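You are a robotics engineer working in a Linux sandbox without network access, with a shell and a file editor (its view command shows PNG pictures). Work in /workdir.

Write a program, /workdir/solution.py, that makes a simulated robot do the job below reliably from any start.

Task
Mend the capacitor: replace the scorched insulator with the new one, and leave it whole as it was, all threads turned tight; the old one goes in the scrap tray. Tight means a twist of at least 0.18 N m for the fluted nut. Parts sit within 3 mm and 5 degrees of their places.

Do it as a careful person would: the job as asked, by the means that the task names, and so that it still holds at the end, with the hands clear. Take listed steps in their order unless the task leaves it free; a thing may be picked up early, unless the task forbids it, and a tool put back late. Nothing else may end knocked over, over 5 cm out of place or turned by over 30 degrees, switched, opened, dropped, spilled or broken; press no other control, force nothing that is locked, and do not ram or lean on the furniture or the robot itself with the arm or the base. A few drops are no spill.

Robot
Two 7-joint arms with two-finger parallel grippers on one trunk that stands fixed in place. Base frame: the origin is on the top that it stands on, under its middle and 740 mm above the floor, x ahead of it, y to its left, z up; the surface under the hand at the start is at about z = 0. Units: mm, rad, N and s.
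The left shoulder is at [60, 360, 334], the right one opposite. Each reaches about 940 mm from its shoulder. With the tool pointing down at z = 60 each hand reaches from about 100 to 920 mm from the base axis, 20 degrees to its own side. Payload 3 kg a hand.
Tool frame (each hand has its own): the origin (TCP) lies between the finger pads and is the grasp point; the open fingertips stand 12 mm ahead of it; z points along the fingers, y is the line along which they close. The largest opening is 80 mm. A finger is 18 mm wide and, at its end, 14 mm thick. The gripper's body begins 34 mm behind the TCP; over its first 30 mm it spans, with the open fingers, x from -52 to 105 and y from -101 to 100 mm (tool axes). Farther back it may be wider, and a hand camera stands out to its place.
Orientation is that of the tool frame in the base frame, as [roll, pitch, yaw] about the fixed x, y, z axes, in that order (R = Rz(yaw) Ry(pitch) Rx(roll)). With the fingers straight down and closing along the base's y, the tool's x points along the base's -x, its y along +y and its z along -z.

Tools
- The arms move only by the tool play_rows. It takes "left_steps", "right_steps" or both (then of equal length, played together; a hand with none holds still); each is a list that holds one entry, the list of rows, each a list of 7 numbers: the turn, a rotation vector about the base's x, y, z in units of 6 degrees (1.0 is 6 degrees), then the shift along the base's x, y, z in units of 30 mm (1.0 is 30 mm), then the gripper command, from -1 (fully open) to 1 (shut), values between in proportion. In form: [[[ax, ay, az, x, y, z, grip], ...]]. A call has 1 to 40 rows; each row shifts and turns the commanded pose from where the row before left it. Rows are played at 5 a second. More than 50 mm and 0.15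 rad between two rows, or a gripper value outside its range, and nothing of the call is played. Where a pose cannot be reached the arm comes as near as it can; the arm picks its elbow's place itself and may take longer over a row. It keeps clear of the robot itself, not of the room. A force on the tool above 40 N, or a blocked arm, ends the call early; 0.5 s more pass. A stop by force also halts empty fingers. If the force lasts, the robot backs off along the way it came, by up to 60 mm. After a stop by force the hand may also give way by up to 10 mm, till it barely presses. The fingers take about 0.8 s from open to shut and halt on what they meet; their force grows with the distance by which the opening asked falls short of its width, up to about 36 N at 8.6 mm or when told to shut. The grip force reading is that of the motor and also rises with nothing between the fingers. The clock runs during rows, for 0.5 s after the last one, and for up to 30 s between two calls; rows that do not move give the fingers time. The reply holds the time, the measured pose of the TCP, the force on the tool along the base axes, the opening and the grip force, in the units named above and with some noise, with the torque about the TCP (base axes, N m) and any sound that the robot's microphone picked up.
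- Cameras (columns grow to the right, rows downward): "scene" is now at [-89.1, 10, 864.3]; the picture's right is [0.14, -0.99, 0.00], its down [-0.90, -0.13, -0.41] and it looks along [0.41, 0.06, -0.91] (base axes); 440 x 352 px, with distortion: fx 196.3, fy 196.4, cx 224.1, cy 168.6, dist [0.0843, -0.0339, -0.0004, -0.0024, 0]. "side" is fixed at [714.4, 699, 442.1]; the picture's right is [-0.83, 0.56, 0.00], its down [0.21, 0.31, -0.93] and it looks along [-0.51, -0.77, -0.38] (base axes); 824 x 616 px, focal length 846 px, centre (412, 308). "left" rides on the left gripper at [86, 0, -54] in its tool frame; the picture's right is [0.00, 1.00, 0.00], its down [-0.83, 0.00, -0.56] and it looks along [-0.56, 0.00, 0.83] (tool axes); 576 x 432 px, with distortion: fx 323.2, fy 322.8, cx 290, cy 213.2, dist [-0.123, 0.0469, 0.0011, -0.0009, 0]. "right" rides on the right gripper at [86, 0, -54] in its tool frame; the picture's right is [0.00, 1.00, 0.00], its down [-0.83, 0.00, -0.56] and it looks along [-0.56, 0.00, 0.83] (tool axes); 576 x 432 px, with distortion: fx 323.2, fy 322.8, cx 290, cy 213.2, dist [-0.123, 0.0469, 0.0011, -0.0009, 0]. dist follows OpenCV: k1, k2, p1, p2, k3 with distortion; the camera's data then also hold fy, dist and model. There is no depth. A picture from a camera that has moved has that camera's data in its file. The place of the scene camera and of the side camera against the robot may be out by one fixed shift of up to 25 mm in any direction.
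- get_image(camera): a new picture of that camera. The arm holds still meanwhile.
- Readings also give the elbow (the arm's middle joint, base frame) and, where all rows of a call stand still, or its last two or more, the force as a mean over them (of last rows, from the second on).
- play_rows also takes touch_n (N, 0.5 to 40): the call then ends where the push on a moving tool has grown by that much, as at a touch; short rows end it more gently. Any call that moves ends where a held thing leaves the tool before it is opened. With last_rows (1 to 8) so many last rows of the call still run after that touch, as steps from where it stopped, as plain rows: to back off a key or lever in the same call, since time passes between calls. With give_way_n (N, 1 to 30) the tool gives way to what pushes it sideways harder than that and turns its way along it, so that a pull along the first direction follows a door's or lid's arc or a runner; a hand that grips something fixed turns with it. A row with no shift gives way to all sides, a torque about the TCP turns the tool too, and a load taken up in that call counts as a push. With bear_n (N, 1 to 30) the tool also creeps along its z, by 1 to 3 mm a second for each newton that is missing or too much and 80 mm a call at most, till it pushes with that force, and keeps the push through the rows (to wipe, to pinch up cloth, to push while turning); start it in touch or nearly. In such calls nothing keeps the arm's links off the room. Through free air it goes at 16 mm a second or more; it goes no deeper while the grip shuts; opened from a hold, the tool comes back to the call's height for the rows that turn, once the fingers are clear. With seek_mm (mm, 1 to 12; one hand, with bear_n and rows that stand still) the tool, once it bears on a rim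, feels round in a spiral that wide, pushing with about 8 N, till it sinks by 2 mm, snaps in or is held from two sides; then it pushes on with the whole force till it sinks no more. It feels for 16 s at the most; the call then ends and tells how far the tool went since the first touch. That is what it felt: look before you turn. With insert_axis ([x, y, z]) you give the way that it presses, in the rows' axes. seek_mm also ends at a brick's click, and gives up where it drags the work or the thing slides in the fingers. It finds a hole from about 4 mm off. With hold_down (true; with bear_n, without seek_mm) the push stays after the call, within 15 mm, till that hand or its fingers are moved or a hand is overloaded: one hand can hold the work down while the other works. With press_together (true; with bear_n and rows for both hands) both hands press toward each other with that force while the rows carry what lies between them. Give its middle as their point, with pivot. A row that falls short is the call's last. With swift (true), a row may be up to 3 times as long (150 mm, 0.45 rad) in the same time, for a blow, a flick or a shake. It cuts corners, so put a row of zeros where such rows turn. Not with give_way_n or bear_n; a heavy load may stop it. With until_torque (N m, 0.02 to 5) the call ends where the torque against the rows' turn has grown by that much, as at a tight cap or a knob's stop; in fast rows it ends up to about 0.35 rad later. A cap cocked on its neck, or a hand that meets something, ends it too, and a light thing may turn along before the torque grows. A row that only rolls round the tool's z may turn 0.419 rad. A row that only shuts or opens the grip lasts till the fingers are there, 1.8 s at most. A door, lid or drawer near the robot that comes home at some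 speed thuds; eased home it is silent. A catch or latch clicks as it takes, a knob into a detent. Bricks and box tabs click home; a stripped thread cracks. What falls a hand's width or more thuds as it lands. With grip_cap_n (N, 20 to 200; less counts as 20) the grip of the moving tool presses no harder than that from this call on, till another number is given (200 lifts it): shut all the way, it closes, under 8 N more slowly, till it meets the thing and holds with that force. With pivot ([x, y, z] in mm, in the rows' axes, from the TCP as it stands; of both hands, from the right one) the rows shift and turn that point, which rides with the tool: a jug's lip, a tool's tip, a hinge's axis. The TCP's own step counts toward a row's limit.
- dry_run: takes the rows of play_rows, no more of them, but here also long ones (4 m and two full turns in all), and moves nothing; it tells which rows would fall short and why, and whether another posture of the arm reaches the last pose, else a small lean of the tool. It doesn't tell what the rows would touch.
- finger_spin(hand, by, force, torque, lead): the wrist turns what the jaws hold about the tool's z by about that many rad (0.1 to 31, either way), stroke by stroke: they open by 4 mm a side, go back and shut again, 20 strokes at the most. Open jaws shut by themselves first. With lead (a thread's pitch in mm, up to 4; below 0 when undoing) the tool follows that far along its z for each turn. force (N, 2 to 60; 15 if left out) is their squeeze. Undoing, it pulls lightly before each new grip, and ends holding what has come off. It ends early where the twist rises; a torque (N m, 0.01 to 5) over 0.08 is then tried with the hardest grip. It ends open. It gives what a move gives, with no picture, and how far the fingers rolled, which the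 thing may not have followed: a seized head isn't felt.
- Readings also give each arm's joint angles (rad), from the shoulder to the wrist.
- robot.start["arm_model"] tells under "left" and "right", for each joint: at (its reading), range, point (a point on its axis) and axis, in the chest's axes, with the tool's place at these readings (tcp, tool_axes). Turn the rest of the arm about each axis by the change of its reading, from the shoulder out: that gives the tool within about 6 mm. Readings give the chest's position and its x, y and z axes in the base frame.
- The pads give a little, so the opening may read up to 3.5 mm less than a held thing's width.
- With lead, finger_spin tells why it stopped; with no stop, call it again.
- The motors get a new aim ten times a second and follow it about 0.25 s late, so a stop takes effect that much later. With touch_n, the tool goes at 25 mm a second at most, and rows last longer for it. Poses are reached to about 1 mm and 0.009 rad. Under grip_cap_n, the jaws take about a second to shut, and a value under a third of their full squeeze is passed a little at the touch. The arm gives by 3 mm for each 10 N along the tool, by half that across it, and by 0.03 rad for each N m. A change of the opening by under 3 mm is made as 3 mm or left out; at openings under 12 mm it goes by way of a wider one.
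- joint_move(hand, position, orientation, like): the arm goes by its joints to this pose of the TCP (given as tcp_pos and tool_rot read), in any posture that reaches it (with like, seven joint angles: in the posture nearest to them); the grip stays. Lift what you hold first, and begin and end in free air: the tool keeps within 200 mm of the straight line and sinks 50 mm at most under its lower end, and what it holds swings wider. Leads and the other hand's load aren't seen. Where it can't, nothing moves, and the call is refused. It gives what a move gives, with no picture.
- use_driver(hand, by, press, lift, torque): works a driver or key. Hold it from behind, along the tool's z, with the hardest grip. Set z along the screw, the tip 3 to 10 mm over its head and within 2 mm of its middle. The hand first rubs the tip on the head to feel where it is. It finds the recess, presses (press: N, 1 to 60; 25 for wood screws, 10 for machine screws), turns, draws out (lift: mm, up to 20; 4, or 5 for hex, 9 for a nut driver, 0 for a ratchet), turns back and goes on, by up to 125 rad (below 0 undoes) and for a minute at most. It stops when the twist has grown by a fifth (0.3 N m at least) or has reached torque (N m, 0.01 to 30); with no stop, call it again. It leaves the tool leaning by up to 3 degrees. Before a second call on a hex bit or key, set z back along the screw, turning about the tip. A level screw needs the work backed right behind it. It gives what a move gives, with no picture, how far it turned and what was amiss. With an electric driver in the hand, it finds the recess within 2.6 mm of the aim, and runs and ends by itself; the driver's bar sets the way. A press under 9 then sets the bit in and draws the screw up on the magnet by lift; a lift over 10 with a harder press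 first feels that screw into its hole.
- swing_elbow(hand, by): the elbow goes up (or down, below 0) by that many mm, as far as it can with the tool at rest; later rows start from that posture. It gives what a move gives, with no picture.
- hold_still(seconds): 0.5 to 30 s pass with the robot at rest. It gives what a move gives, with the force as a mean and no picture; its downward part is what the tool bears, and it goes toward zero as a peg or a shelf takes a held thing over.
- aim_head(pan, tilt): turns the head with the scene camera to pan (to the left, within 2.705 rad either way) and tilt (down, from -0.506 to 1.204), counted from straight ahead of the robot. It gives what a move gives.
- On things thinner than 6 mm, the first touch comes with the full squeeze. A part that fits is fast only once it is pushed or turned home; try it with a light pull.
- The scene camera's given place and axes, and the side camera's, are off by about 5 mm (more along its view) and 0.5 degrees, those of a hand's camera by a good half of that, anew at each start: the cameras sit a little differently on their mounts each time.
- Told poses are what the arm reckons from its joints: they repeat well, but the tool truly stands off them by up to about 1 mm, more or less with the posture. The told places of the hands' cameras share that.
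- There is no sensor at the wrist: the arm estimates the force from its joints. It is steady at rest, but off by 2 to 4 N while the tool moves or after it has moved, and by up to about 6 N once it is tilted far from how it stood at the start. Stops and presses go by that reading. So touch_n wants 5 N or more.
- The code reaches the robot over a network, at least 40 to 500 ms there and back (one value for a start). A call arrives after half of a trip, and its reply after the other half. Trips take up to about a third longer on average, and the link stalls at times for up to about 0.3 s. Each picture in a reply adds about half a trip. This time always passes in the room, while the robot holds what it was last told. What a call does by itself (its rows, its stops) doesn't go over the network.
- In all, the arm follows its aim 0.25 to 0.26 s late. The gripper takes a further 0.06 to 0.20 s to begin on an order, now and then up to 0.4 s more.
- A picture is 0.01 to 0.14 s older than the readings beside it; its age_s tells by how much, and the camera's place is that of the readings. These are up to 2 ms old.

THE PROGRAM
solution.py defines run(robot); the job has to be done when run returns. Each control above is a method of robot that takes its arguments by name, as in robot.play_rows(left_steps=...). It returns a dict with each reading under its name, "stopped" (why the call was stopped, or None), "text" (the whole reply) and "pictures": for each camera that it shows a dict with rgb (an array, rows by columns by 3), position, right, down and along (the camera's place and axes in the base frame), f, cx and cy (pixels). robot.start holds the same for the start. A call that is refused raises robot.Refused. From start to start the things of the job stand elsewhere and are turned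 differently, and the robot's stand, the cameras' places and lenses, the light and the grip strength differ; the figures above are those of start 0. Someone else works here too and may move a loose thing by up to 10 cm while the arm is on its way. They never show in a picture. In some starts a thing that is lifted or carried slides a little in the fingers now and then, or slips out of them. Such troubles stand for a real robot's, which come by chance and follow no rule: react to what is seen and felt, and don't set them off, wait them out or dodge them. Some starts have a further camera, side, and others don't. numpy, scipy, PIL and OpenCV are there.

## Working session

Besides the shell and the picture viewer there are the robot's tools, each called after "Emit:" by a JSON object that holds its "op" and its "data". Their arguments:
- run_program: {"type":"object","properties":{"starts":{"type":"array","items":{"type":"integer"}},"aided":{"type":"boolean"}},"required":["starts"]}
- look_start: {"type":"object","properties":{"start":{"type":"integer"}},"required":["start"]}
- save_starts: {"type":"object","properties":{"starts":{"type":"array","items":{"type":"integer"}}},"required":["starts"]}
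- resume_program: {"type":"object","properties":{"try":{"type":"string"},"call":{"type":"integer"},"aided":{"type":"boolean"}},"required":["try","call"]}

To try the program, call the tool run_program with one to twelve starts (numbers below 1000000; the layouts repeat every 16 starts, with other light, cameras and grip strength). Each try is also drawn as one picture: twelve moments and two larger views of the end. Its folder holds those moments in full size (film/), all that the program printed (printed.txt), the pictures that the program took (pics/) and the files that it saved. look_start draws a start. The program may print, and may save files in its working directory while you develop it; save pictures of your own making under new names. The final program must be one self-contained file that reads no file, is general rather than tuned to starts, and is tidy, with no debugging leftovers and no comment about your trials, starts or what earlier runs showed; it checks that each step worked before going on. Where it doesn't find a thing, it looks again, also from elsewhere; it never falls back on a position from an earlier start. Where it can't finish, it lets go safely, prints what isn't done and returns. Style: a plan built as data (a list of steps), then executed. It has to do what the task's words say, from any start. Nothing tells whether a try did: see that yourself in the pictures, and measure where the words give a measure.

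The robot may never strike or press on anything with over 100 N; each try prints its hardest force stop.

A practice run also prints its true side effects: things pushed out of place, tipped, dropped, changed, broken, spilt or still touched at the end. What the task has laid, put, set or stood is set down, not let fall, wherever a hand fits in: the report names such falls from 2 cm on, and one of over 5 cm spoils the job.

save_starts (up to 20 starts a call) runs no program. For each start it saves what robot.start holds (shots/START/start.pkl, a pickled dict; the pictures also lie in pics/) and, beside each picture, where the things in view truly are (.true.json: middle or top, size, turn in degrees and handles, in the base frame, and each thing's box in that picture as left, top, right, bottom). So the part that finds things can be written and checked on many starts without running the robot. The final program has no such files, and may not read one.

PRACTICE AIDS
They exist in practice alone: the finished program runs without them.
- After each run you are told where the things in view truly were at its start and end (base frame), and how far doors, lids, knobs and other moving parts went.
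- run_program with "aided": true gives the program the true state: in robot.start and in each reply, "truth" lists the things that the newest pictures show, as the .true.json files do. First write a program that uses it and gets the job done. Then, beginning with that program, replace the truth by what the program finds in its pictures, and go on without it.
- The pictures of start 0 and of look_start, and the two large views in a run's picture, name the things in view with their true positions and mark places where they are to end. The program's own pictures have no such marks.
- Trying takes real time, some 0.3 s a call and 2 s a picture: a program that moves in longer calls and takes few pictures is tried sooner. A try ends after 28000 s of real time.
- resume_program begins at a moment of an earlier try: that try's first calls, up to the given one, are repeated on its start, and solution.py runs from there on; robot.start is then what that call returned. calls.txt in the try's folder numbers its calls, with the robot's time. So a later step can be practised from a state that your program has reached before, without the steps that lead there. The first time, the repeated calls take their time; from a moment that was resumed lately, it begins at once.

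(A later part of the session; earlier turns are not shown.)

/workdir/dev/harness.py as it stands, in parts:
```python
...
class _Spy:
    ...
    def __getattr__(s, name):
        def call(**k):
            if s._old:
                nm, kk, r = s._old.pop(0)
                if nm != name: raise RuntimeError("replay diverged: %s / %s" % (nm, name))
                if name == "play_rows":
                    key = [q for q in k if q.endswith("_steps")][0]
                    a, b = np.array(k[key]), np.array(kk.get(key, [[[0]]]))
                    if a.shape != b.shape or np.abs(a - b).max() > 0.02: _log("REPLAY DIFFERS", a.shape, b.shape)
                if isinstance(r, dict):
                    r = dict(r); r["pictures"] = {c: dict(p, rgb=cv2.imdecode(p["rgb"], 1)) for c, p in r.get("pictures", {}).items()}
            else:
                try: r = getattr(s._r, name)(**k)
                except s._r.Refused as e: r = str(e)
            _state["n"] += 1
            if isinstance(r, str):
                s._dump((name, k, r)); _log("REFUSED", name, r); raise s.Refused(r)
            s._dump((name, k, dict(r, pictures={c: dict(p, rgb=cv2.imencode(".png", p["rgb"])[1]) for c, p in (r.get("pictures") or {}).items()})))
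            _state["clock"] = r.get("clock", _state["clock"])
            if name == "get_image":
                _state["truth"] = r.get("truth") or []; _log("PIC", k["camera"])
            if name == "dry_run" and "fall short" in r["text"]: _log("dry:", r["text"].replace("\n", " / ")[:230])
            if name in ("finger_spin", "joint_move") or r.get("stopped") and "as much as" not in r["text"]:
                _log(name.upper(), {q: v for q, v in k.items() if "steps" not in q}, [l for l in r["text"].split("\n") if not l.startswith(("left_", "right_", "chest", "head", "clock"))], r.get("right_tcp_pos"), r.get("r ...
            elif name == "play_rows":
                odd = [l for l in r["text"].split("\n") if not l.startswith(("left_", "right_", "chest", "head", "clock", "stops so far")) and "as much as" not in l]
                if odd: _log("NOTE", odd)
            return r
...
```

```bash
cd /workdir; sed -i 's/"clock", "stops so far"))/"clock", "stops so far", "right joints", "left joints"))/' dev/harness.py; cat > dev/lg.sh <<'E'
#!/bin/bash
# lg.sh run from to [width]
grep -v "joints allow a turn\| PIC " /workdir/runs/$1/log.txt | awk -v a=$2 -v b=$3 '$1>=a && $1<=b' | cut -c1-${4:-190}
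E
chmod +x dev/lg.sh; dev/lg.sh 015_start0 48 375
```

```text
  48  101.8   recognise(capacitor,(view)) -> True 0.86[302.2 157.6 0.1 2.075] 0.41[227.4 179.4 1.1 3.643] TRUE d=[ 0.2 -0.4] dz=0 dyaw=-0 tilt=0
  50  107.2   feel(121.93) -> False at [326.9 112.4 120.9 -0.325] F [0.7, 0.6, 2.5]
  51  107.2   recognise(capacitor,(view)) -> True 0.82[302.4 157.4 0.2 2.074] 0.22[261.6 131.7 -3.3 2.066] TRUE d=[ 0.4 -0.6] dz=0 dyaw=-0 tilt=0
  53  110.3   settle([326.6 113.6 121.9 -0.325]) -> None e [0.1 -0.2 0.2 0.000] trim [-0.3 1.3 0.9 -0.000]
  54  112.6   feel(87.93) -> False at [327.0 113.3 87.7 -0.325] F [0.7, -0.6, 1.2]
  55  114.2   feel(81.93,pace=2) -> False at [327.1 113.8 81.9 -0.325] F [-0.2, -0.5, 1.5]
  57  114.2  stroke_range(first nut) -> (-0.63,3.77) 
  58  114.2  REFUSED play_rows row 2 steps farther than a row can; nothing moved
  58  114.2 recover()
  59  116.5  feel(84.18,force=12) -> False at [327.2 113.5 83.6 -0.325] F [-0.1, -0.7, 0.9]
  60  117.8 unscrew(first nut)
  60  117.8  approach(first nut)
  63  120.8   travel([326.6 113.6 179.2 -0.326]) -> None at [326.8 111.9 178.0 -0.325] q [0.77, 0.21, 0.28, 2.24, -0.09, 0.7, 1.45]
  64  120.8   recognise(capacitor,(view)) -> True 0.89[302.5 157.4 0.1 2.076] 0.45[227.2 181.6 -0.0 3.627] TRUE d=[ 0.5 -0.6] dz=0 dyaw=-0 tilt=0
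  66  126.1   feel(124.18) -> False at [327.1 112.1 122.1 -0.325] F [0.5, 0.0, 1.7]
  67  126.1   recognise(capacitor,(view)) -> True 0.83[302.5 157.5 0.0 2.075] 0.22[405.3 61.1 -0.5 3.153] TRUE d=[ 0.5 -0.5] dz=0 dyaw=-0 tilt=0
  70  130.3   settle([326.7 113.8 124.2 -0.326]) -> None e [0.0 0.3 0.1 0.001] trim [-0.6 1.1 1.6 -0.001]
  71  132.6   feel(90.18) -> False at [327.0 113.7 89.5 -0.325] F [-0.8, -0.1, 1.6]
  72  134.2   feel(84.18,pace=2) -> False at [327.2 113.8 84.3 -0.325] F [0.3, 0.5, 0.6]
  74  134.2  stroke_range(first nut) -> (-0.62,3.78) 
  77  141.3  stroke(first nut,-0.62,3.78) -> None z 84.7 w 24.8 e [-1.6 -0.2 -0.2 0.010] F [-2.5, -2.2, 1.1]
  81  151.5  stroke(first nut,-0.62,3.78) -> None z 86.0 w 24.0 e [-1.5 -0.4 0.2 0.008] F [-4.1, -2.5, 1.5]
  83  153.2  measure_lift(first nut) -> None 0.66[326.7 113.8 71.0 2.075] 0.38[326.7 113.8 75.4 2.075] lift 2.01 TRUE d=[ 0.7 -0.2] dz=0 dyaw=0 tilt=0
  86  162.4  stroke(first nut,-0.62,3.78) -> None z 86.8 w 24.8 e [-2.0 -0.7 -0.1 0.008] F [-4.3, 0.6, -0.7]
  90  172.6  stroke(first nut,-0.62,3.78) -> None z 88.0 w 24.0 e [-1.8 -0.6 0.2 0.007] F [-6.1, -0.2, 0.6]
  92  174.3  measure_lift(first nut) -> None 0.61[326.7 113.8 72.7 2.075] 0.33[326.7 113.8 76.8 2.075] lift 3.70 TRUE d=[ 0.7 -0.2] dz=1 dyaw=0 tilt=0
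  95  183.4  stroke(first nut,-0.62,3.78) -> None z 90.0 w 24.8 e [-1.7 -0.2 1.4 0.008] F [-1.6, -2.3, 2.6]
  99  193.3  stroke(first nut,-0.62,3.78) -> None z 90.7 w 24.4 e [-1.6 -0.6 1.2 0.007] F [-3.3, -1.9, 1.2]
 101  195.2  measure_lift(first nut) -> None 0.64[326.7 113.8 74.7 2.075] 0.20[326.7 113.8 68.4 2.075] lift 5.63 TRUE d=[ 0.7 -0.2] dz=1 dyaw=0 tilt=0
 104  204.0  stroke(first nut,-0.62,3.78) -> None z 92.4 w 24.4 e [-2.2 -0.9 1.9 0.005] F [-6.5, -1.3, 1.6]
 110  216.4  stroke(first nut,-0.62,3.78) -> None z 93.1 w 24.4 e [-2.2 -0.6 1.7 0.005] F [-4.0, -0.7, 0.4]
 114  220.7  measure_lift(first nut) -> None 0.74[326.7 113.8 76.6 2.075] 0.22[326.7 113.8 70.1 2.075] lift 7.52 TRUE d=[ 0.7 -0.2] dz=1 dyaw=0 tilt=0
 117  229.7  stroke(first nut,-0.62,3.78) -> None z 93.8 w 24.0 e [-1.6 -0.3 2.3 0.005] F [-5.6, -3.4, 2.1]
 123  242.4  stroke(first nut,-0.62,3.78) -> None z 93.7 w 24.8 e [-1.1 -0.2 2.2 0.005] F [-4.4, -0.2, 0.6]
 124  243.9  lift_off(first nut)
 124  243.9   take_up(first nut) -> None hold [-0.9 0.0 -17.2 -1.703 0.000 0.000] w 24.8 f 36.2
 125  246.0   feel(117.73,pace=4,force=12) -> False at [326.8 113.5 119.7 3.774] F [0.6, 1.1, -0.4]
 126  246.0 check_hold(view,height_known=True) -> True 0.88[1.1 -0.6 -17.2 -1.703 0.005 0.001] hold [1.1 -0.6 -17.2 -1.703 0.005 0.001] TRUE d=[-1.4 -0.6] dz=1 dyaw=0 tilt=0
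 126  246.0 check_hold(view) -> True  hold [1.1 -0.6 -17.2 -1.703 0.005 0.001] TRUE d=[-1.4 -0.6] dz=1 dyaw=0 tilt=0
 126  246.0 lay_aside(first nut)
 127  246.0  set_down([141.2 112.0 17.2 3.667])
 130  253.4   JOINT_MOVE {'hand': 'right', 'position': [141.20272724276953, 112.0306570529205, 124.26344864917462], 'like': [1.4004353069755509, 0.417, 0.0, 2.438, 0.0, 0.62, -2.266529222064
 130  253.4   travel([141.2 112.0 47.2 3.667]) -> None at [141.7 112.5 124.0 3.669] q [1.34, 0.18, 0.06, 2.47, -0.02, 0.5, -2.26]
 131  258.5   feel(24.21) -> False at [141.7 112.5 23.8 3.669] F [0.3, 0.8, 1.2]
 132  261.0   feel(13.15,pace=1.50,force=6.50) -> True at [141.3 112.1 17.1 3.669] F [0.5, 0.8, 1.0]
 134  263.7   feel(32.00,force=12) -> False at [140.9 112.0 32.5 3.669] F [-0.4, 0.2, 0.4]
 135  265.0 ===== take off second nut real 388 cpu 32
 135  265.0 unscrew(second nut)
 135  265.0  approach(second nut)
 139  270.5   travel([278.4 201.3 179.0 3.675]) -> None at [279.1 201.8 179.5 3.669] q [1.16, 0.35, 0.04, 2.0, -0.02, 0.78, -2.46]
 140  270.5   recognise(capacitor,(view)) -> True 0.80[303.3 158.1 -0.2 2.076] 0.24[345.3 181.4 -0.3 2.079] TRUE d=[1.3 0.1] dz=-0 dyaw=1 tilt=0
 142  275.9   feel(124.03) -> False at [278.6 202.1 124.1 3.678] F [-0.8, 0.5, 2.3]
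 143  275.9   recognise(capacitor,(view)) -> True 0.85[302.8 158.1 0.1 2.074] 0.23[338.3 178.3 0.1 2.099] TRUE d=[0.8 0.1] dz=0 dyaw=1 tilt=0
 144  278.0   settle([278.7 201.9 124.0 3.675]) -> None e [-0.1 0.2 0.2 0.002] trim [0.0 0.0 0.0 0.000]
 145  280.3   feel(90.03) -> False at [279.0 201.8 90.0 3.678] F [-0.9, -0.4, 1.4]
 146  282.2   feel(84.03,pace=2) -> False at [279.1 202.4 84.2 3.678] F [-0.7, -0.5, 1.0]
 148  282.2  stroke_range(second nut) -> (-0.53,3.87) 
 151  291.2  stroke(second nut,-0.53,3.87) -> None z 84.7 w 24.8 e [-1.0 -0.2 -0.3 0.007] F [-2.6, -1.6, 0.0]
 155  300.8  stroke(second nut,-0.53,3.87) -> None z 85.5 w 24.0 e [-1.4 -0.7 -0.4 0.011] F [-2.6, -1.3, -0.8]
 157  302.5  measure_lift(second nut) -> None 0.72[278.7 201.9 71.1 2.074] 0.34[278.7 201.9 74.3 2.074] lift 1.98 TRUE d=[ 0.7 -0.1] dz=0 dyaw=0 tilt=0
 160  311.6  stroke(second nut,-0.53,3.87) -> None z 87.4 w 24.8 e [-1.2 -0.5 0.4 0.009] F [-2.9, 0.4, 0.3]
 164  321.1  stroke(second nut,-0.53,3.87) -> None z 88.0 w 24.4 e [-1.0 -0.4 0.2 0.007] F [-4.1, -2.1, -0.7]
 166  322.4  measure_lift(second nut) -> None 0.62[278.7 201.9 72.7 2.074] 0.31[278.7 201.9 76.3 2.074] lift 3.55 TRUE d=[ 0.7 -0.1] dz=1 dyaw=0 tilt=0
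 169  331.5  stroke(second nut,-0.53,3.87) -> None z 89.7 w 24.0 e [-0.9 -0.7 1.2 0.005] F [-2.1, -0.6, 1.0]
 173  341.0  stroke(second nut,-0.53,3.87) -> None z 90.4 w 24.8 e [-1.2 -0.5 1.0 0.005] F [-2.1, -1.0, 0.6]
 175  342.3  measure_lift(second nut) -> None 0.75[278.7 201.9 74.6 2.074] 0.22[278.7 201.9 71.2 2.074] lift 5.51 TRUE d=[ 0.7 -0.1] dz=1 dyaw=0 tilt=0
 178  351.1  stroke(second nut,-0.53,3.87) -> None z 91.9 w 24.0 e [-1.4 -0.8 1.4 0.009] F [-3.6, -1.7, 0.5]
 184  363.6  stroke(second nut,-0.53,3.87) -> None z 93.0 w 24.8 e [-1.1 -0.3 1.6 0.002] F [-1.5, 0.8, 1.0]
 188  367.4  measure_lift(second nut) -> None 0.73[278.7 201.9 76.1 2.074] 0.32[278.7 201.9 71.6 2.074] lift 6.96 TRUE d=[ 0.7 -0.1] dz=0 dyaw=0 tilt=0
 191  376.5  stroke(second nut,-0.53,3.87) -> None z 94.1 w 24.4 e [-0.9 -0.4 2.5 0.004] F [-3.4, -2.9, 2.4]
 192  378.0  lift_off(second nut)
 192  378.0   take_up(second nut) -> None hold [-1.2 0.0 -17.5 -1.811 0.000 0.000] w 24.4 f 35.8
 193  380.1   feel(117.60,pace=4,force=12) -> False at [279.3 202.3 119.2 3.879] F [0.5, 0.0, -0.3]
 194  380.1 check_hold(view,height_known=True) -> True 0.88[-0.2 -0.7 -17.2 -1.811 0.001 -0.002] hold [0.2 -0.7 -17.5 -1.811 0.002 -0.001] TRUE d=[-1.3 -0.4] dz=1 dyaw=0 tilt=0
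 194  380.1 check_hold(view) -> True  hold [0.2 -0.7 -17.5 -1.811 0.002 -0.001] TRUE d=[-1.3 -0.4] dz=1 dyaw=0 tilt=0
 194  380.1 lay_aside(second nut)
 195  380.1  set_down([356.6 327.6 17.5 3.775])
 197  384.3   travel([356.6 327.6 47.5 3.775]) -> None at [357.1 327.5 126.0 3.776] q [1.15, 0.87, 0.02, 1.29, -0.02, 0.98, -2.6]
 198  389.4   feel(24.51) -> False at [356.6 327.5 26.0 3.776] F [-0.9, -0.6, -0.5]
 199  392.1   feel(13.49,pace=1.50,force=6.50) -> True at [356.7 328.2 18.0 3.776] F [-1.0, -0.1, 1.2]
 201  394.9   feel(32.00,force=12) -> False at [356.6 327.3 31.4 3.776] F [-0.2, 0.4, -0.5]
 202  396.2 ===== take off clamp bridge real 759 cpu 34
 202  396.2 approach(clamp bridge)
 206  403.1  travel([302.8 158.1 167.3 2.074]) -> None at [302.7 158.3 167.4 2.070] q [1.39, 0.31, -0.26, 2.14, 0.12, 0.71, -1.02]
 207  403.1  recognise(capacitor,(view)) -> True 0.85[303.2 157.6 -0.1 2.074] 0.42[300.1 163.4 -0.2 2.074] TRUE d=[ 1.2 -0.4] dz=-0 dyaw=1 tilt=0
 209  408.4  feel(112.30) -> False at [303.2 158.0 111.6 2.074] F [-0.2, -0.5, 1.6]
 210  408.4  recognise(capacitor,(view)) -> True 0.92[303.2 157.6 0.2 2.074] 0.38[299.7 163.9 0.0 2.075] TRUE d=[ 1.2 -0.4] dz=0 dyaw=1 tilt=0
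 213  412.8  settle([303.2 157.6 112.3 2.074]) -> None e [0.2 -0.8 -0.6 -0.001] trim [0.1 -0.5 0.1 0.001]
 214  415.1  feel(78.30) -> False at [303.4 157.1 77.7 2.074] F [0.9, 0.5, 2.1]
 215  416.8  feel(72.30,pace=2) -> False at [303.2 157.2 71.9 2.074] F [0.8, 0.9, 0.6]
 216  418.6 lift_off(clamp bridge)
 216  418.6  take_up(clamp bridge) -> None hold [0.3 0.0 -12.7 0.000 0.000 0.000] w 27.6 f 36.0
 217  421.7  feel(115.30,pace=4,force=12) -> False at [303.5 157.3 114.5 2.076] F [0.7, 0.8, -2.1]
 218  421.7 check_hold(view) -> True 0.75[1.0 -0.5 -11.9 -0.006 0.009 0.001] hold [1.0 -0.5 -11.9 -0.006 0.009 0.001] TRUE d=[ 0.5 -0.6] dz=1 dyaw=1 tilt=0
 218  421.7 lay_aside(clamp bridge)
 219  421.7  set_down([103.2 171.3 11.9 1.184])
 221  426.4   travel([103.2 171.3 41.9 1.184]) -> None at [103.3 171.1 118.8 1.191] q [1.84, 0.33, -0.34, 2.28, 0.21, 0.56, 0.15]
 222  431.5   feel(19.58) -> False at [103.4 171.7 18.3 1.182] F [-0.4, -0.1, 0.6]
 223  433.9   feel(8.00,pace=1.50,force=6.50) -> True at [103.7 171.5 13.1 1.182] F [0.7, -0.9, 2.2]
 225  437.5   feel(32.00,force=12) -> False at [103.5 171.3 32.1 1.182] F [1.8, -0.8, 0.0]
 226  438.9 ===== take off terminal plate real 808 cpu 35
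 226  438.9 approach(terminal plate)
 230  444.8  travel([303.2 157.6 160.9 2.074]) -> None at [304.4 157.0 160.5 2.075] q [1.4, 0.32, -0.27, 2.13, 0.14, 0.7, -1.04]
 231  444.8  recognise(capacitor,(view)) -> True 0.94[303.1 157.7 0.0 2.074] 0.44[310.3 144.7 -0.1 2.075] TRUE d=[ 1.1 -0.3] dz=0 dyaw=1 tilt=0
 233  450.1  feel(105.87) -> False at [303.4 157.7 105.5 2.072] F [-1.2, 2.2, 1.7]
 234  450.1  recognise(capacitor,(view)) -> True 0.93[302.8 157.8 0.4 2.074] 0.44[310.0 144.7 0.3 2.075] TRUE d=[ 0.8 -0.2] dz=0 dyaw=1 tilt=0
 237  454.2  settle([302.8 157.8 105.9 2.074]) -> None e [0.4 0.9 -0.3 -0.003] trim [0.1 0.4 0.5 0.003]
 238  456.5  feel(71.87) -> False at [303.3 158.1 71.9 2.072] F [-0.1, -0.8, 1.7]
 239  458.1  feel(65.87,pace=2) -> False at [303.0 158.2 65.5 2.072] F [-0.5, 0.1, 1.9]
 240  460.1 lift_off(terminal plate)
 240  460.1  take_up(terminal plate) -> None hold [-0.2 0.0 -12.2 0.000 0.000 0.000] w 39.2 f 35.1
 241  463.6  feel(114.87,pace=4,force=12) -> False at [303.2 157.9 115.5 2.079] F [0.8, -0.1, -1.3]
 242  463.6 check_hold(view) -> True 0.95[1.6 -0.7 -12.7 -0.003 -0.002 0.000] hold [1.6 -0.7 -12.7 -0.003 -0.002 0.000] TRUE d=[-0.   1.6] dz=-0 dyaw=-0 tilt=0
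 242  463.6 lay_aside(terminal plate)
 243  463.6  set_down([510.4 -224.7 12.7 0.788])
 246  474.4   JOINT_MOVE {'hand': 'right', 'position': [510.3696831904926, -224.6734844989508, 205.80848605298132], 'like': [0.2918959487386021, -0.047, 0.0, 2.475, 0.0, 0.702, -0.4964033974
 246  474.4   travel([510.4 -224.7 42.7 0.788]) -> None at [510.4 -224.8 205.6 0.789] q [0.34, -0.04, -0.05, 2.48, 0.0, 0.7, -0.5]
 247  483.0   feel(19.85) -> False at [510.9 -224.5 19.8 0.789] F [-0.6, -1.1, 1.7]
 248  485.5   feel(8.70,pace=1.50,force=6.50) -> True at [510.8 -224.7 12.4 0.789] F [-1.3, -2.6, 1.2]
 250  488.4   feel(32.00,force=12) -> False at [510.3 -224.9 32.3 0.789] F [-0.8, -0.8, 0.9]
 251  489.7 ===== scrap scorched insulator real 857 cpu 37
 251  489.7 fetch(scorched insulator)
 251  489.7  use(right)
 251  489.7  approach(scorched insulator)
 256  500.4   JOINT_MOVE {'hand': 'right', 'position': [302.82842450508195, 157.75036610211362, 205.80848605298132], 'like': [1.1322492770628128, 0.255, 0.0, 2.115, 0.0, 0.805, -0.9420186920
 256  500.4   travel([302.8 157.8 155.1 2.074]) -> None at [302.7 157.5 205.9 2.076] q [1.14, 0.23, -0.01, 2.12, 0.01, 0.8, -0.95]
 257  500.4   recognise(capacitor,(view)) -> True 0.77[303.4 157.9 -0.2 2.073] 0.34[311.6 142.6 -0.8 2.058] TRUE d=[ 1.4 -0.1] dz=-0 dyaw=1 tilt=0
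 259  507.6   feel(100.13) -> False at [303.5 157.8 99.7 2.075] F [0.1, 0.2, 2.7]
 260  507.6   recognise(capacitor,(view)) -> True 0.72[303.3 157.5 0.2 2.073] 0.37[300.1 163.6 0.2 2.078] TRUE d=[ 1.3 -0.5] dz=0 dyaw=1 tilt=0
 263  511.8   settle([303.3 157.5 100.1 2.073]) -> None e [0.2 -1.0 -0.2 0.002] trim [-0.1 -0.7 0.3 -0.002]
 264  514.0   feel(66.13) -> False at [303.1 156.8 65.8 2.075] F [-0.6, -0.4, 1.3]
 265  515.7   feel(60.13,pace=2) -> False at [303.3 156.8 60.6 2.075] F [1.0, -0.3, 0.7]
 266  517.7  lift_off(scorched insulator)
 266  517.7   take_up(scorched insulator) -> None hold [0.7 0.0 -12.4 0.000 0.000 0.000] w 53.2 f 35.7
 267  521.4   feel(114.13,pace=4,force=12) -> False at [303.2 156.9 115.2 2.075] F [0.4, -0.5, -0.6]
 268  521.4  check_hold(view) -> True 0.84[2.6 -0.6 -12.6 -0.002 0.003 -0.003] hold [2.6 -0.6 -12.6 -0.002 0.003 -0.003] TRUE d=[0.5 1.5] dz=0 dyaw=1 tilt=0
 268  521.4 sight_past_load(scrap tray,150)
 271  528.0  travel([463.8 -144.8 150.0 1.567]) -> None at [463.4 -143.7 151.0 1.571] q [0.74, 0.06, -0.24, 2.54, 0.03, 0.55, -1.1]
 272  528.0  recognise(scrap tray,(view)) -> True 0.92[358.6 -119.4 -0.7 -1.574] 0.15[250.9 -85.3 0.0 -1.612] TRUE d=[ 1.6 -1.4] dz=-1 dyaw=1 tilt=0
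 273  528.0 set_down([358.0 -122.0 16.6 1.570],gap=7)
 274  531.1  travel([358.0 -122.0 46.6 1.570]) -> None at [357.4 -121.4 141.2 1.570] q [0.81, -0.1, -0.14, 2.79, -0.04, 0.45, -0.86]
 275  537.7  feel(23.87) -> False at [357.9 -121.7 24.0 1.570] F [-0.5, 1.4, 1.7]
 276  540.1  feel(12.58,pace=1.50,force=6.50) -> True at [357.7 -122.4 16.4 1.570] F [0.8, 0.9, 2.0]
 278  544.1  feel(49.31,force=12) -> False at [357.8 -122.2 49.2 1.569] F [-0.6, 0.9, 0.1]
 281  546.9 recognise(scorched insulator,(view)) -> True 0.99[359.8 -121.0 3.7 1.582] 0.57[359.6 -94.9 3.0 1.582] TRUE d=[0.8 0. ] dz=-1 dyaw=1 tilt=0
 281  546.9 ===== put on new insulator real 913 cpu 39
 281  546.9 fetch(new insulator)
 281  546.9  use(right)
 281  546.9  approach(new insulator)
 284  551.8   travel([203.9 -72.0 128.7 1.749]) -> None at [203.8 -72.6 128.9 1.747] q [1.08, -0.22, 0.03, 2.98, 0.01, 0.38, -0.65]
 285  551.8   recognise(new insulator,(view)) -> True 0.93[203.7 -71.7 22.3 -1.391] 0.39[202.7 -46.6 0.1 -1.390] TRUE d=[ 1.7 -0.7] dz=-0 dyaw=0 tilt=0
 287  557.4   feel(73.70) -> False at [203.8 -71.8 73.7 1.747] F [-0.4, 0.2, 0.8]
 288  557.4   recognise(new insulator,(view)) -> True 0.99[203.5 -71.6 22.3 -1.391] 0.38[202.3 -39.6 3.6 -1.391] TRUE d=[ 1.5 -0.6] dz=-0 dyaw=0 tilt=0
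 289  559.7   settle([203.5 -71.6 73.7 1.751]) -> None e [0.2 -0.1 0.1 -0.004] trim [0.0 0.0 0.0 0.000]
 290  562.0   feel(39.70) -> False at [203.6 -71.9 39.4 1.747] F [0.1, 0.7, 1.9]
 291  563.6   feel(33.70,pace=2) -> False at [203.7 -71.8 33.5 1.747] F [0.2, 0.0, 2.1]
 292  565.6  lift_off(new insulator)
 292  565.6   take_up(new insulator) -> None hold [0.3 0.0 -11.3 -3.142 0.000 0.000] w 53.2 f 35.8
 293  567.9   feel(58.70,pace=4,force=12) -> False at [203.2 -71.5 58.7 1.755] F [0.2, 0.0, -1.1]
 294  567.9  check_hold(view) -> True 0.83[2.0 -0.6 -11.6 -3.139 -0.003 0.001] hold [2.0 -0.6 -11.6 -3.139 -0.003 0.001] TRUE d=[0.4 0.6] dz=1 dyaw=1 tilt=0
 294  567.9 lower_onto_studs(new insulator)
 294  567.9  sight_past_load(capacitor,150)
 297  572.2   travel([223.1 85.2 150.0 2.070]) -> None at [222.6 85.1 149.9 2.069] q [1.08, 0.1, 0.14, 2.49, -0.04, 0.55, -0.82]
 298  572.2   recognise(capacitor,(view)) -> True 0.93[302.7 158.2 0.4 2.073] 0.46[279.4 86.8 0.5 3.610] TRUE d=[0.7 0.2] dz=0 dyaw=1 tilt=0
 300  575.3  travel([303.2 156.2 119.0 2.070]) -> None at [303.7 156.5 119.1 2.069] q [1.1, 0.39, 0.03, 2.14, -0.02, 0.61, -0.93]
 301  575.3  check_hold(view) -> True 0.88[2.0 -0.6 -11.6 -3.139 -0.002 0.002] hold [2.0 -0.6 -11.6 -3.139 -0.002 0.002] TRUE d=[0.3 1.6] dz=-0 dyaw=1 tilt=0
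 302  577.2  settle([303.1 156.2 111.0 2.070]) -> None e [0.2 -0.1 -0.1 -0.001] trim [0.0 0.0 0.0 0.000]
 303  578.3  settle([303.1 156.2 111.0 2.070]) -> None e [0.2 -0.1 0.1 -0.001] trim [0.0 0.0 0.0 0.000]
 304  581.4  feel(95.98,pace=1.50,force=6.50) -> False at [303.4 156.4 95.8 2.069] F [0.3, -1.0, 1.3]
 305  584.5  feel(65.98,pace=3) -> False at [303.6 156.1 66.2 2.069] F [0.5, -1.6, 1.5]
 306  586.5  feel(55.98,pace=1.50,force=8) -> True at [303.5 156.6 62.7 2.069] F [0.1, -1.9, 2.4]
 306  586.5  -> 2.72 
 309  589.6 recognise(capacitor,(view)) -> True 0.74[303.7 156.9 0.5 2.073] 0.34[328.6 112.8 -0.5 2.096] TRUE d=[ 1.7 -1.1] dz=0 dyaw=1 tilt=0
 309  589.6 in_place(new insulator,view) -> True 0.96[304.5 157.3 48.3 2.075] seat [303.7 156.9 48.5 2.073]TRUE d=[ 0.7 -1.1] dz=-0 dyaw=1 tilt=0
 309  589.6 ===== put on terminal plate real 957 cpu 42
 309  589.6 fetch(terminal plate)
 309  589.6  use(right)
 309  589.6  approach(terminal plate)
 313  598.1   travel([512.4 -224.0 107.7 0.786]) -> None at [512.3 -225.0 206.2 0.788] q [0.59, -0.03, -0.3, 2.47, -0.01, 0.7, -0.49]
 314  598.1   recognise(terminal plate,(view)) -> True 0.93[512.4 -224.5 0.1 0.791] TRUE d=[ 1.4 -0.5] dz=0 dyaw=0 tilt=0
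 316  607.4   feel(52.70) -> False at [512.2 -225.2 54.2 0.791] F [-0.5, -0.5, 1.3]
 317  607.4   recognise(terminal plate,(view)) -> True 0.93[512.3 -224.9 0.5 0.791] TRUE d=[ 1.3 -0.9] dz=1 dyaw=0 tilt=0
 319  611.1   settle([512.3 -224.9 52.7 0.791]) -> None e [-0.1 -0.1 -0.5 -0.000] trim [0.1 0.1 -1.8 0.000]
 320  613.4   feel(18.70) -> False at [512.4 -225.1 18.2 0.789] F [0.0, -0.2, 0.4]
 321  615.1   feel(12.70,pace=2) -> False at [512.3 -224.7 12.2 0.791] F [0.5, -0.2, 0.7]
 322  617.0  lift_off(terminal plate)
 322  617.0   take_up(terminal plate) -> None hold [-0.2 0.0 -11.6 0.000 0.000 0.000] w 39.2 f 36.4
 323  619.3   feel(37.70,pace=4,force=12) -> False at [512.6 -225.0 37.2 0.789] F [0.9, 1.1, -1.8]
 324  619.3  check_hold(view) -> True 0.95[0.7 -0.6 -12.0 0.009 -0.000 0.004] hold [0.7 -0.6 -12.0 0.009 -0.000 0.004] TRUE d=[1.6 0.1] dz=0 dyaw=1 tilt=0
 324  619.3 lower_onto_studs(terminal plate)
 324  619.3  sight_past_load(capacitor,150)
 327  627.5   travel([408.0 184.6 150.0 2.064]) -> None at [407.0 184.4 247.8 2.065] q [1.0, 0.37, 0.0, 1.78, -0.0, 0.98, -1.06]
 328  627.5   recognise(capacitor,(view)) -> True 0.78[304.1 156.8 -1.0 2.076] 0.22[413.9 172.6 0.0 1.454] TRUE d=[ 2.1 -1.2] dz=-1 dyaw=1 tilt=0
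 330  631.2  travel([303.9 155.9 118.0 2.067]) -> None at [303.7 155.7 118.7 2.070] q [1.12, 0.39, 0.01, 2.15, -0.0, 0.6, -0.94]
 331  631.2  check_hold(view) -> True 0.96[0.8 -0.7 -12.3 0.007 -0.000 0.002] hold [0.8 -0.7 -12.3 0.007 -0.000 0.002] TRUE d=[-0.1  1.7] dz=-1 dyaw=-0 tilt=0
 334  635.3  settle([303.9 155.8 110.3 2.069]) -> None e [0.1 -0.3 0.2 0.001] trim [0.1 0.2 -0.8 -0.001]
 335  636.3  settle([303.9 155.8 110.3 2.069]) -> None e [0.1 -0.3 0.1 0.001] trim [0.1 0.2 -0.8 -0.001]
 336  638.8  feel(95.30,pace=1.50,force=6.50) -> True at [304.3 156.0 103.9 2.070] F [1.4, 0.4, 2.8]
 337  640.1  feel(107.30,pace=2,force=12) -> False at [303.7 155.6 107.3 2.070] F [1.6, 0.5, 0.1]
 338  640.1  check_hold(view,height_known=False) -> True 0.93[0.9 -0.7 -12.3 0.008 -0.001 0.000] hold [0.9 -0.7 -12.3 0.008 -0.001 0.000] TRUE d=[-0.1  1.7] dz=-0 dyaw=0 tilt=0
 339  641.9  settle([303.9 155.7 106.3 2.068]) -> None e [-0.1 0.1 -0.4 0.002] trim [0.1 0.2 0.0 -0.001]
 340  643.8  feel(95.32,pace=1.50,force=6.50) -> True at [304.0 156.1 103.9 2.070] F [0.7, 1.8, 1.2]
 341  645.1  feel(107.32,pace=2,force=12) -> False at [303.9 155.7 106.9 2.070] F [0.8, 0.5, -0.8]
 342  645.1  check_hold(view,height_known=False) -> True 0.93[0.9 -0.7 -12.3 0.008 -0.001 0.000] hold [0.9 -0.7 -12.3 0.008 -0.001 0.000] TRUE d=[0.1 1.8] dz=-0 dyaw=0 tilt=0
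 345  648.9  settle([303.4 156.7 106.3 2.068]) -> None e [0.2 0.1 0.2 0.002] trim [0.5 0.7 0.2 -0.002]
 346  650.9  feel(95.32,pace=1.50,force=6.50) -> True at [303.8 157.5 103.5 2.070] F [-0.7, 0.9, 0.5]
 347  652.2  feel(107.32,pace=2,force=12) -> False at [303.8 157.1 107.1 2.070] F [-0.2, -0.3, -1.8]
 348  652.2  check_hold(view,height_known=False) -> True 0.96[0.8 -0.7 -12.2 0.008 0.001 0.001] hold [0.8 -0.7 -12.2 0.008 0.001 0.001] TRUE d=[0.  1.1] dz=-0 dyaw=0 tilt=0
 351  656.1  settle([304.4 154.8 106.2 2.068]) -> None e [-0.3 -0.8 0.2 0.001] trim [0.4 -0.0 -0.2 -0.004]
 352  657.9  feel(95.23,pace=1.50,force=6.50) -> True at [304.9 155.0 103.7 2.070] F [0.7, -1.1, 0.7]
 353  659.2  feel(107.23,pace=2,force=12) -> False at [304.8 154.7 107.1 2.070] F [0.6, -0.5, -0.7]
 354  659.2  check_hold(view,height_known=False) -> True 0.94[0.8 -0.7 -12.2 0.007 0.001 0.001] hold [0.8 -0.7 -12.2 0.007 0.001 0.001] TRUE d=[0.  1.7] dz=-0 dyaw=0 tilt=0
 357  663.0  settle([302.8 155.8 106.2 2.068]) -> None e [0.3 -0.4 0.3 0.001] trim [-0.1 -0.1 0.2 -0.005]
 358  665.0  feel(95.25,pace=1.50,force=6.50) -> True at [302.9 156.1 103.8 2.070] F [0.2, -0.4, 0.6]
 359  666.3  feel(107.25,pace=2,force=12) -> False at [302.8 154.9 107.1 2.070] F [0.1, 0.0, -0.9]
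 360  666.3  check_hold(view,height_known=False) -> True 0.92[0.6 -0.6 -12.1 0.005 0.008 0.004] hold [0.6 -0.6 -12.1 0.005 0.008 0.004] TRUE d=[0.1 0.7] dz=0 dyaw=-0 tilt=0
 363  670.0  settle([305.0 156.0 106.1 2.071]) -> None e [-0.4 0.4 0.1 -0.001] trim [0.4 0.1 0.4 -0.003]
 364  671.9  feel(95.10,pace=1.50,force=6.50) -> True at [305.2 155.6 103.6 2.070] F [-1.5, -2.2, 4.3]
 365  673.2  feel(107.10,pace=2,force=12) -> False at [305.1 155.5 106.9 2.070] F [0.3, -0.3, -0.6]
 366  673.2  check_hold(view,height_known=False) -> True 0.92[0.8 -0.7 -12.2 0.007 0.001 0.002] hold [0.8 -0.7 -12.2 0.007 0.001 0.002] TRUE d=[-0.7  1.5] dz=-0 dyaw=0 tilt=0
 369  677.1  settle([303.3 154.9 106.2 2.068]) -> None e [-0.8 0.6 0.5 0.001] trim [-0.4 0.9 0.0 -0.005]
 370  679.0  feel(95.22,pace=1.50,force=6.50) -> True at [302.9 156.0 103.9 2.070] F [0.0, -0.6, 0.2]
 371  680.3  feel(107.22,pace=2,force=12) -> False at [303.0 154.9 106.7 2.070] F [0.3, 0.0, -1.2]
 372  680.3  check_hold(view,height_known=False) -> True 0.89[0.6 -0.6 -12.1 0.005 0.007 0.004] hold [0.6 -0.6 -12.1 0.005 0.007 0.004] TRUE d=[ 0.3 -0.3] dz=-0 dyaw=-0 tilt=0
 375  684.2  settle([304.4 157.0 106.1 2.071]) -> None e [-0.3 -0.8 0.4 -0.002] trim [0.3 -0.5 0.7 -0.003]
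```

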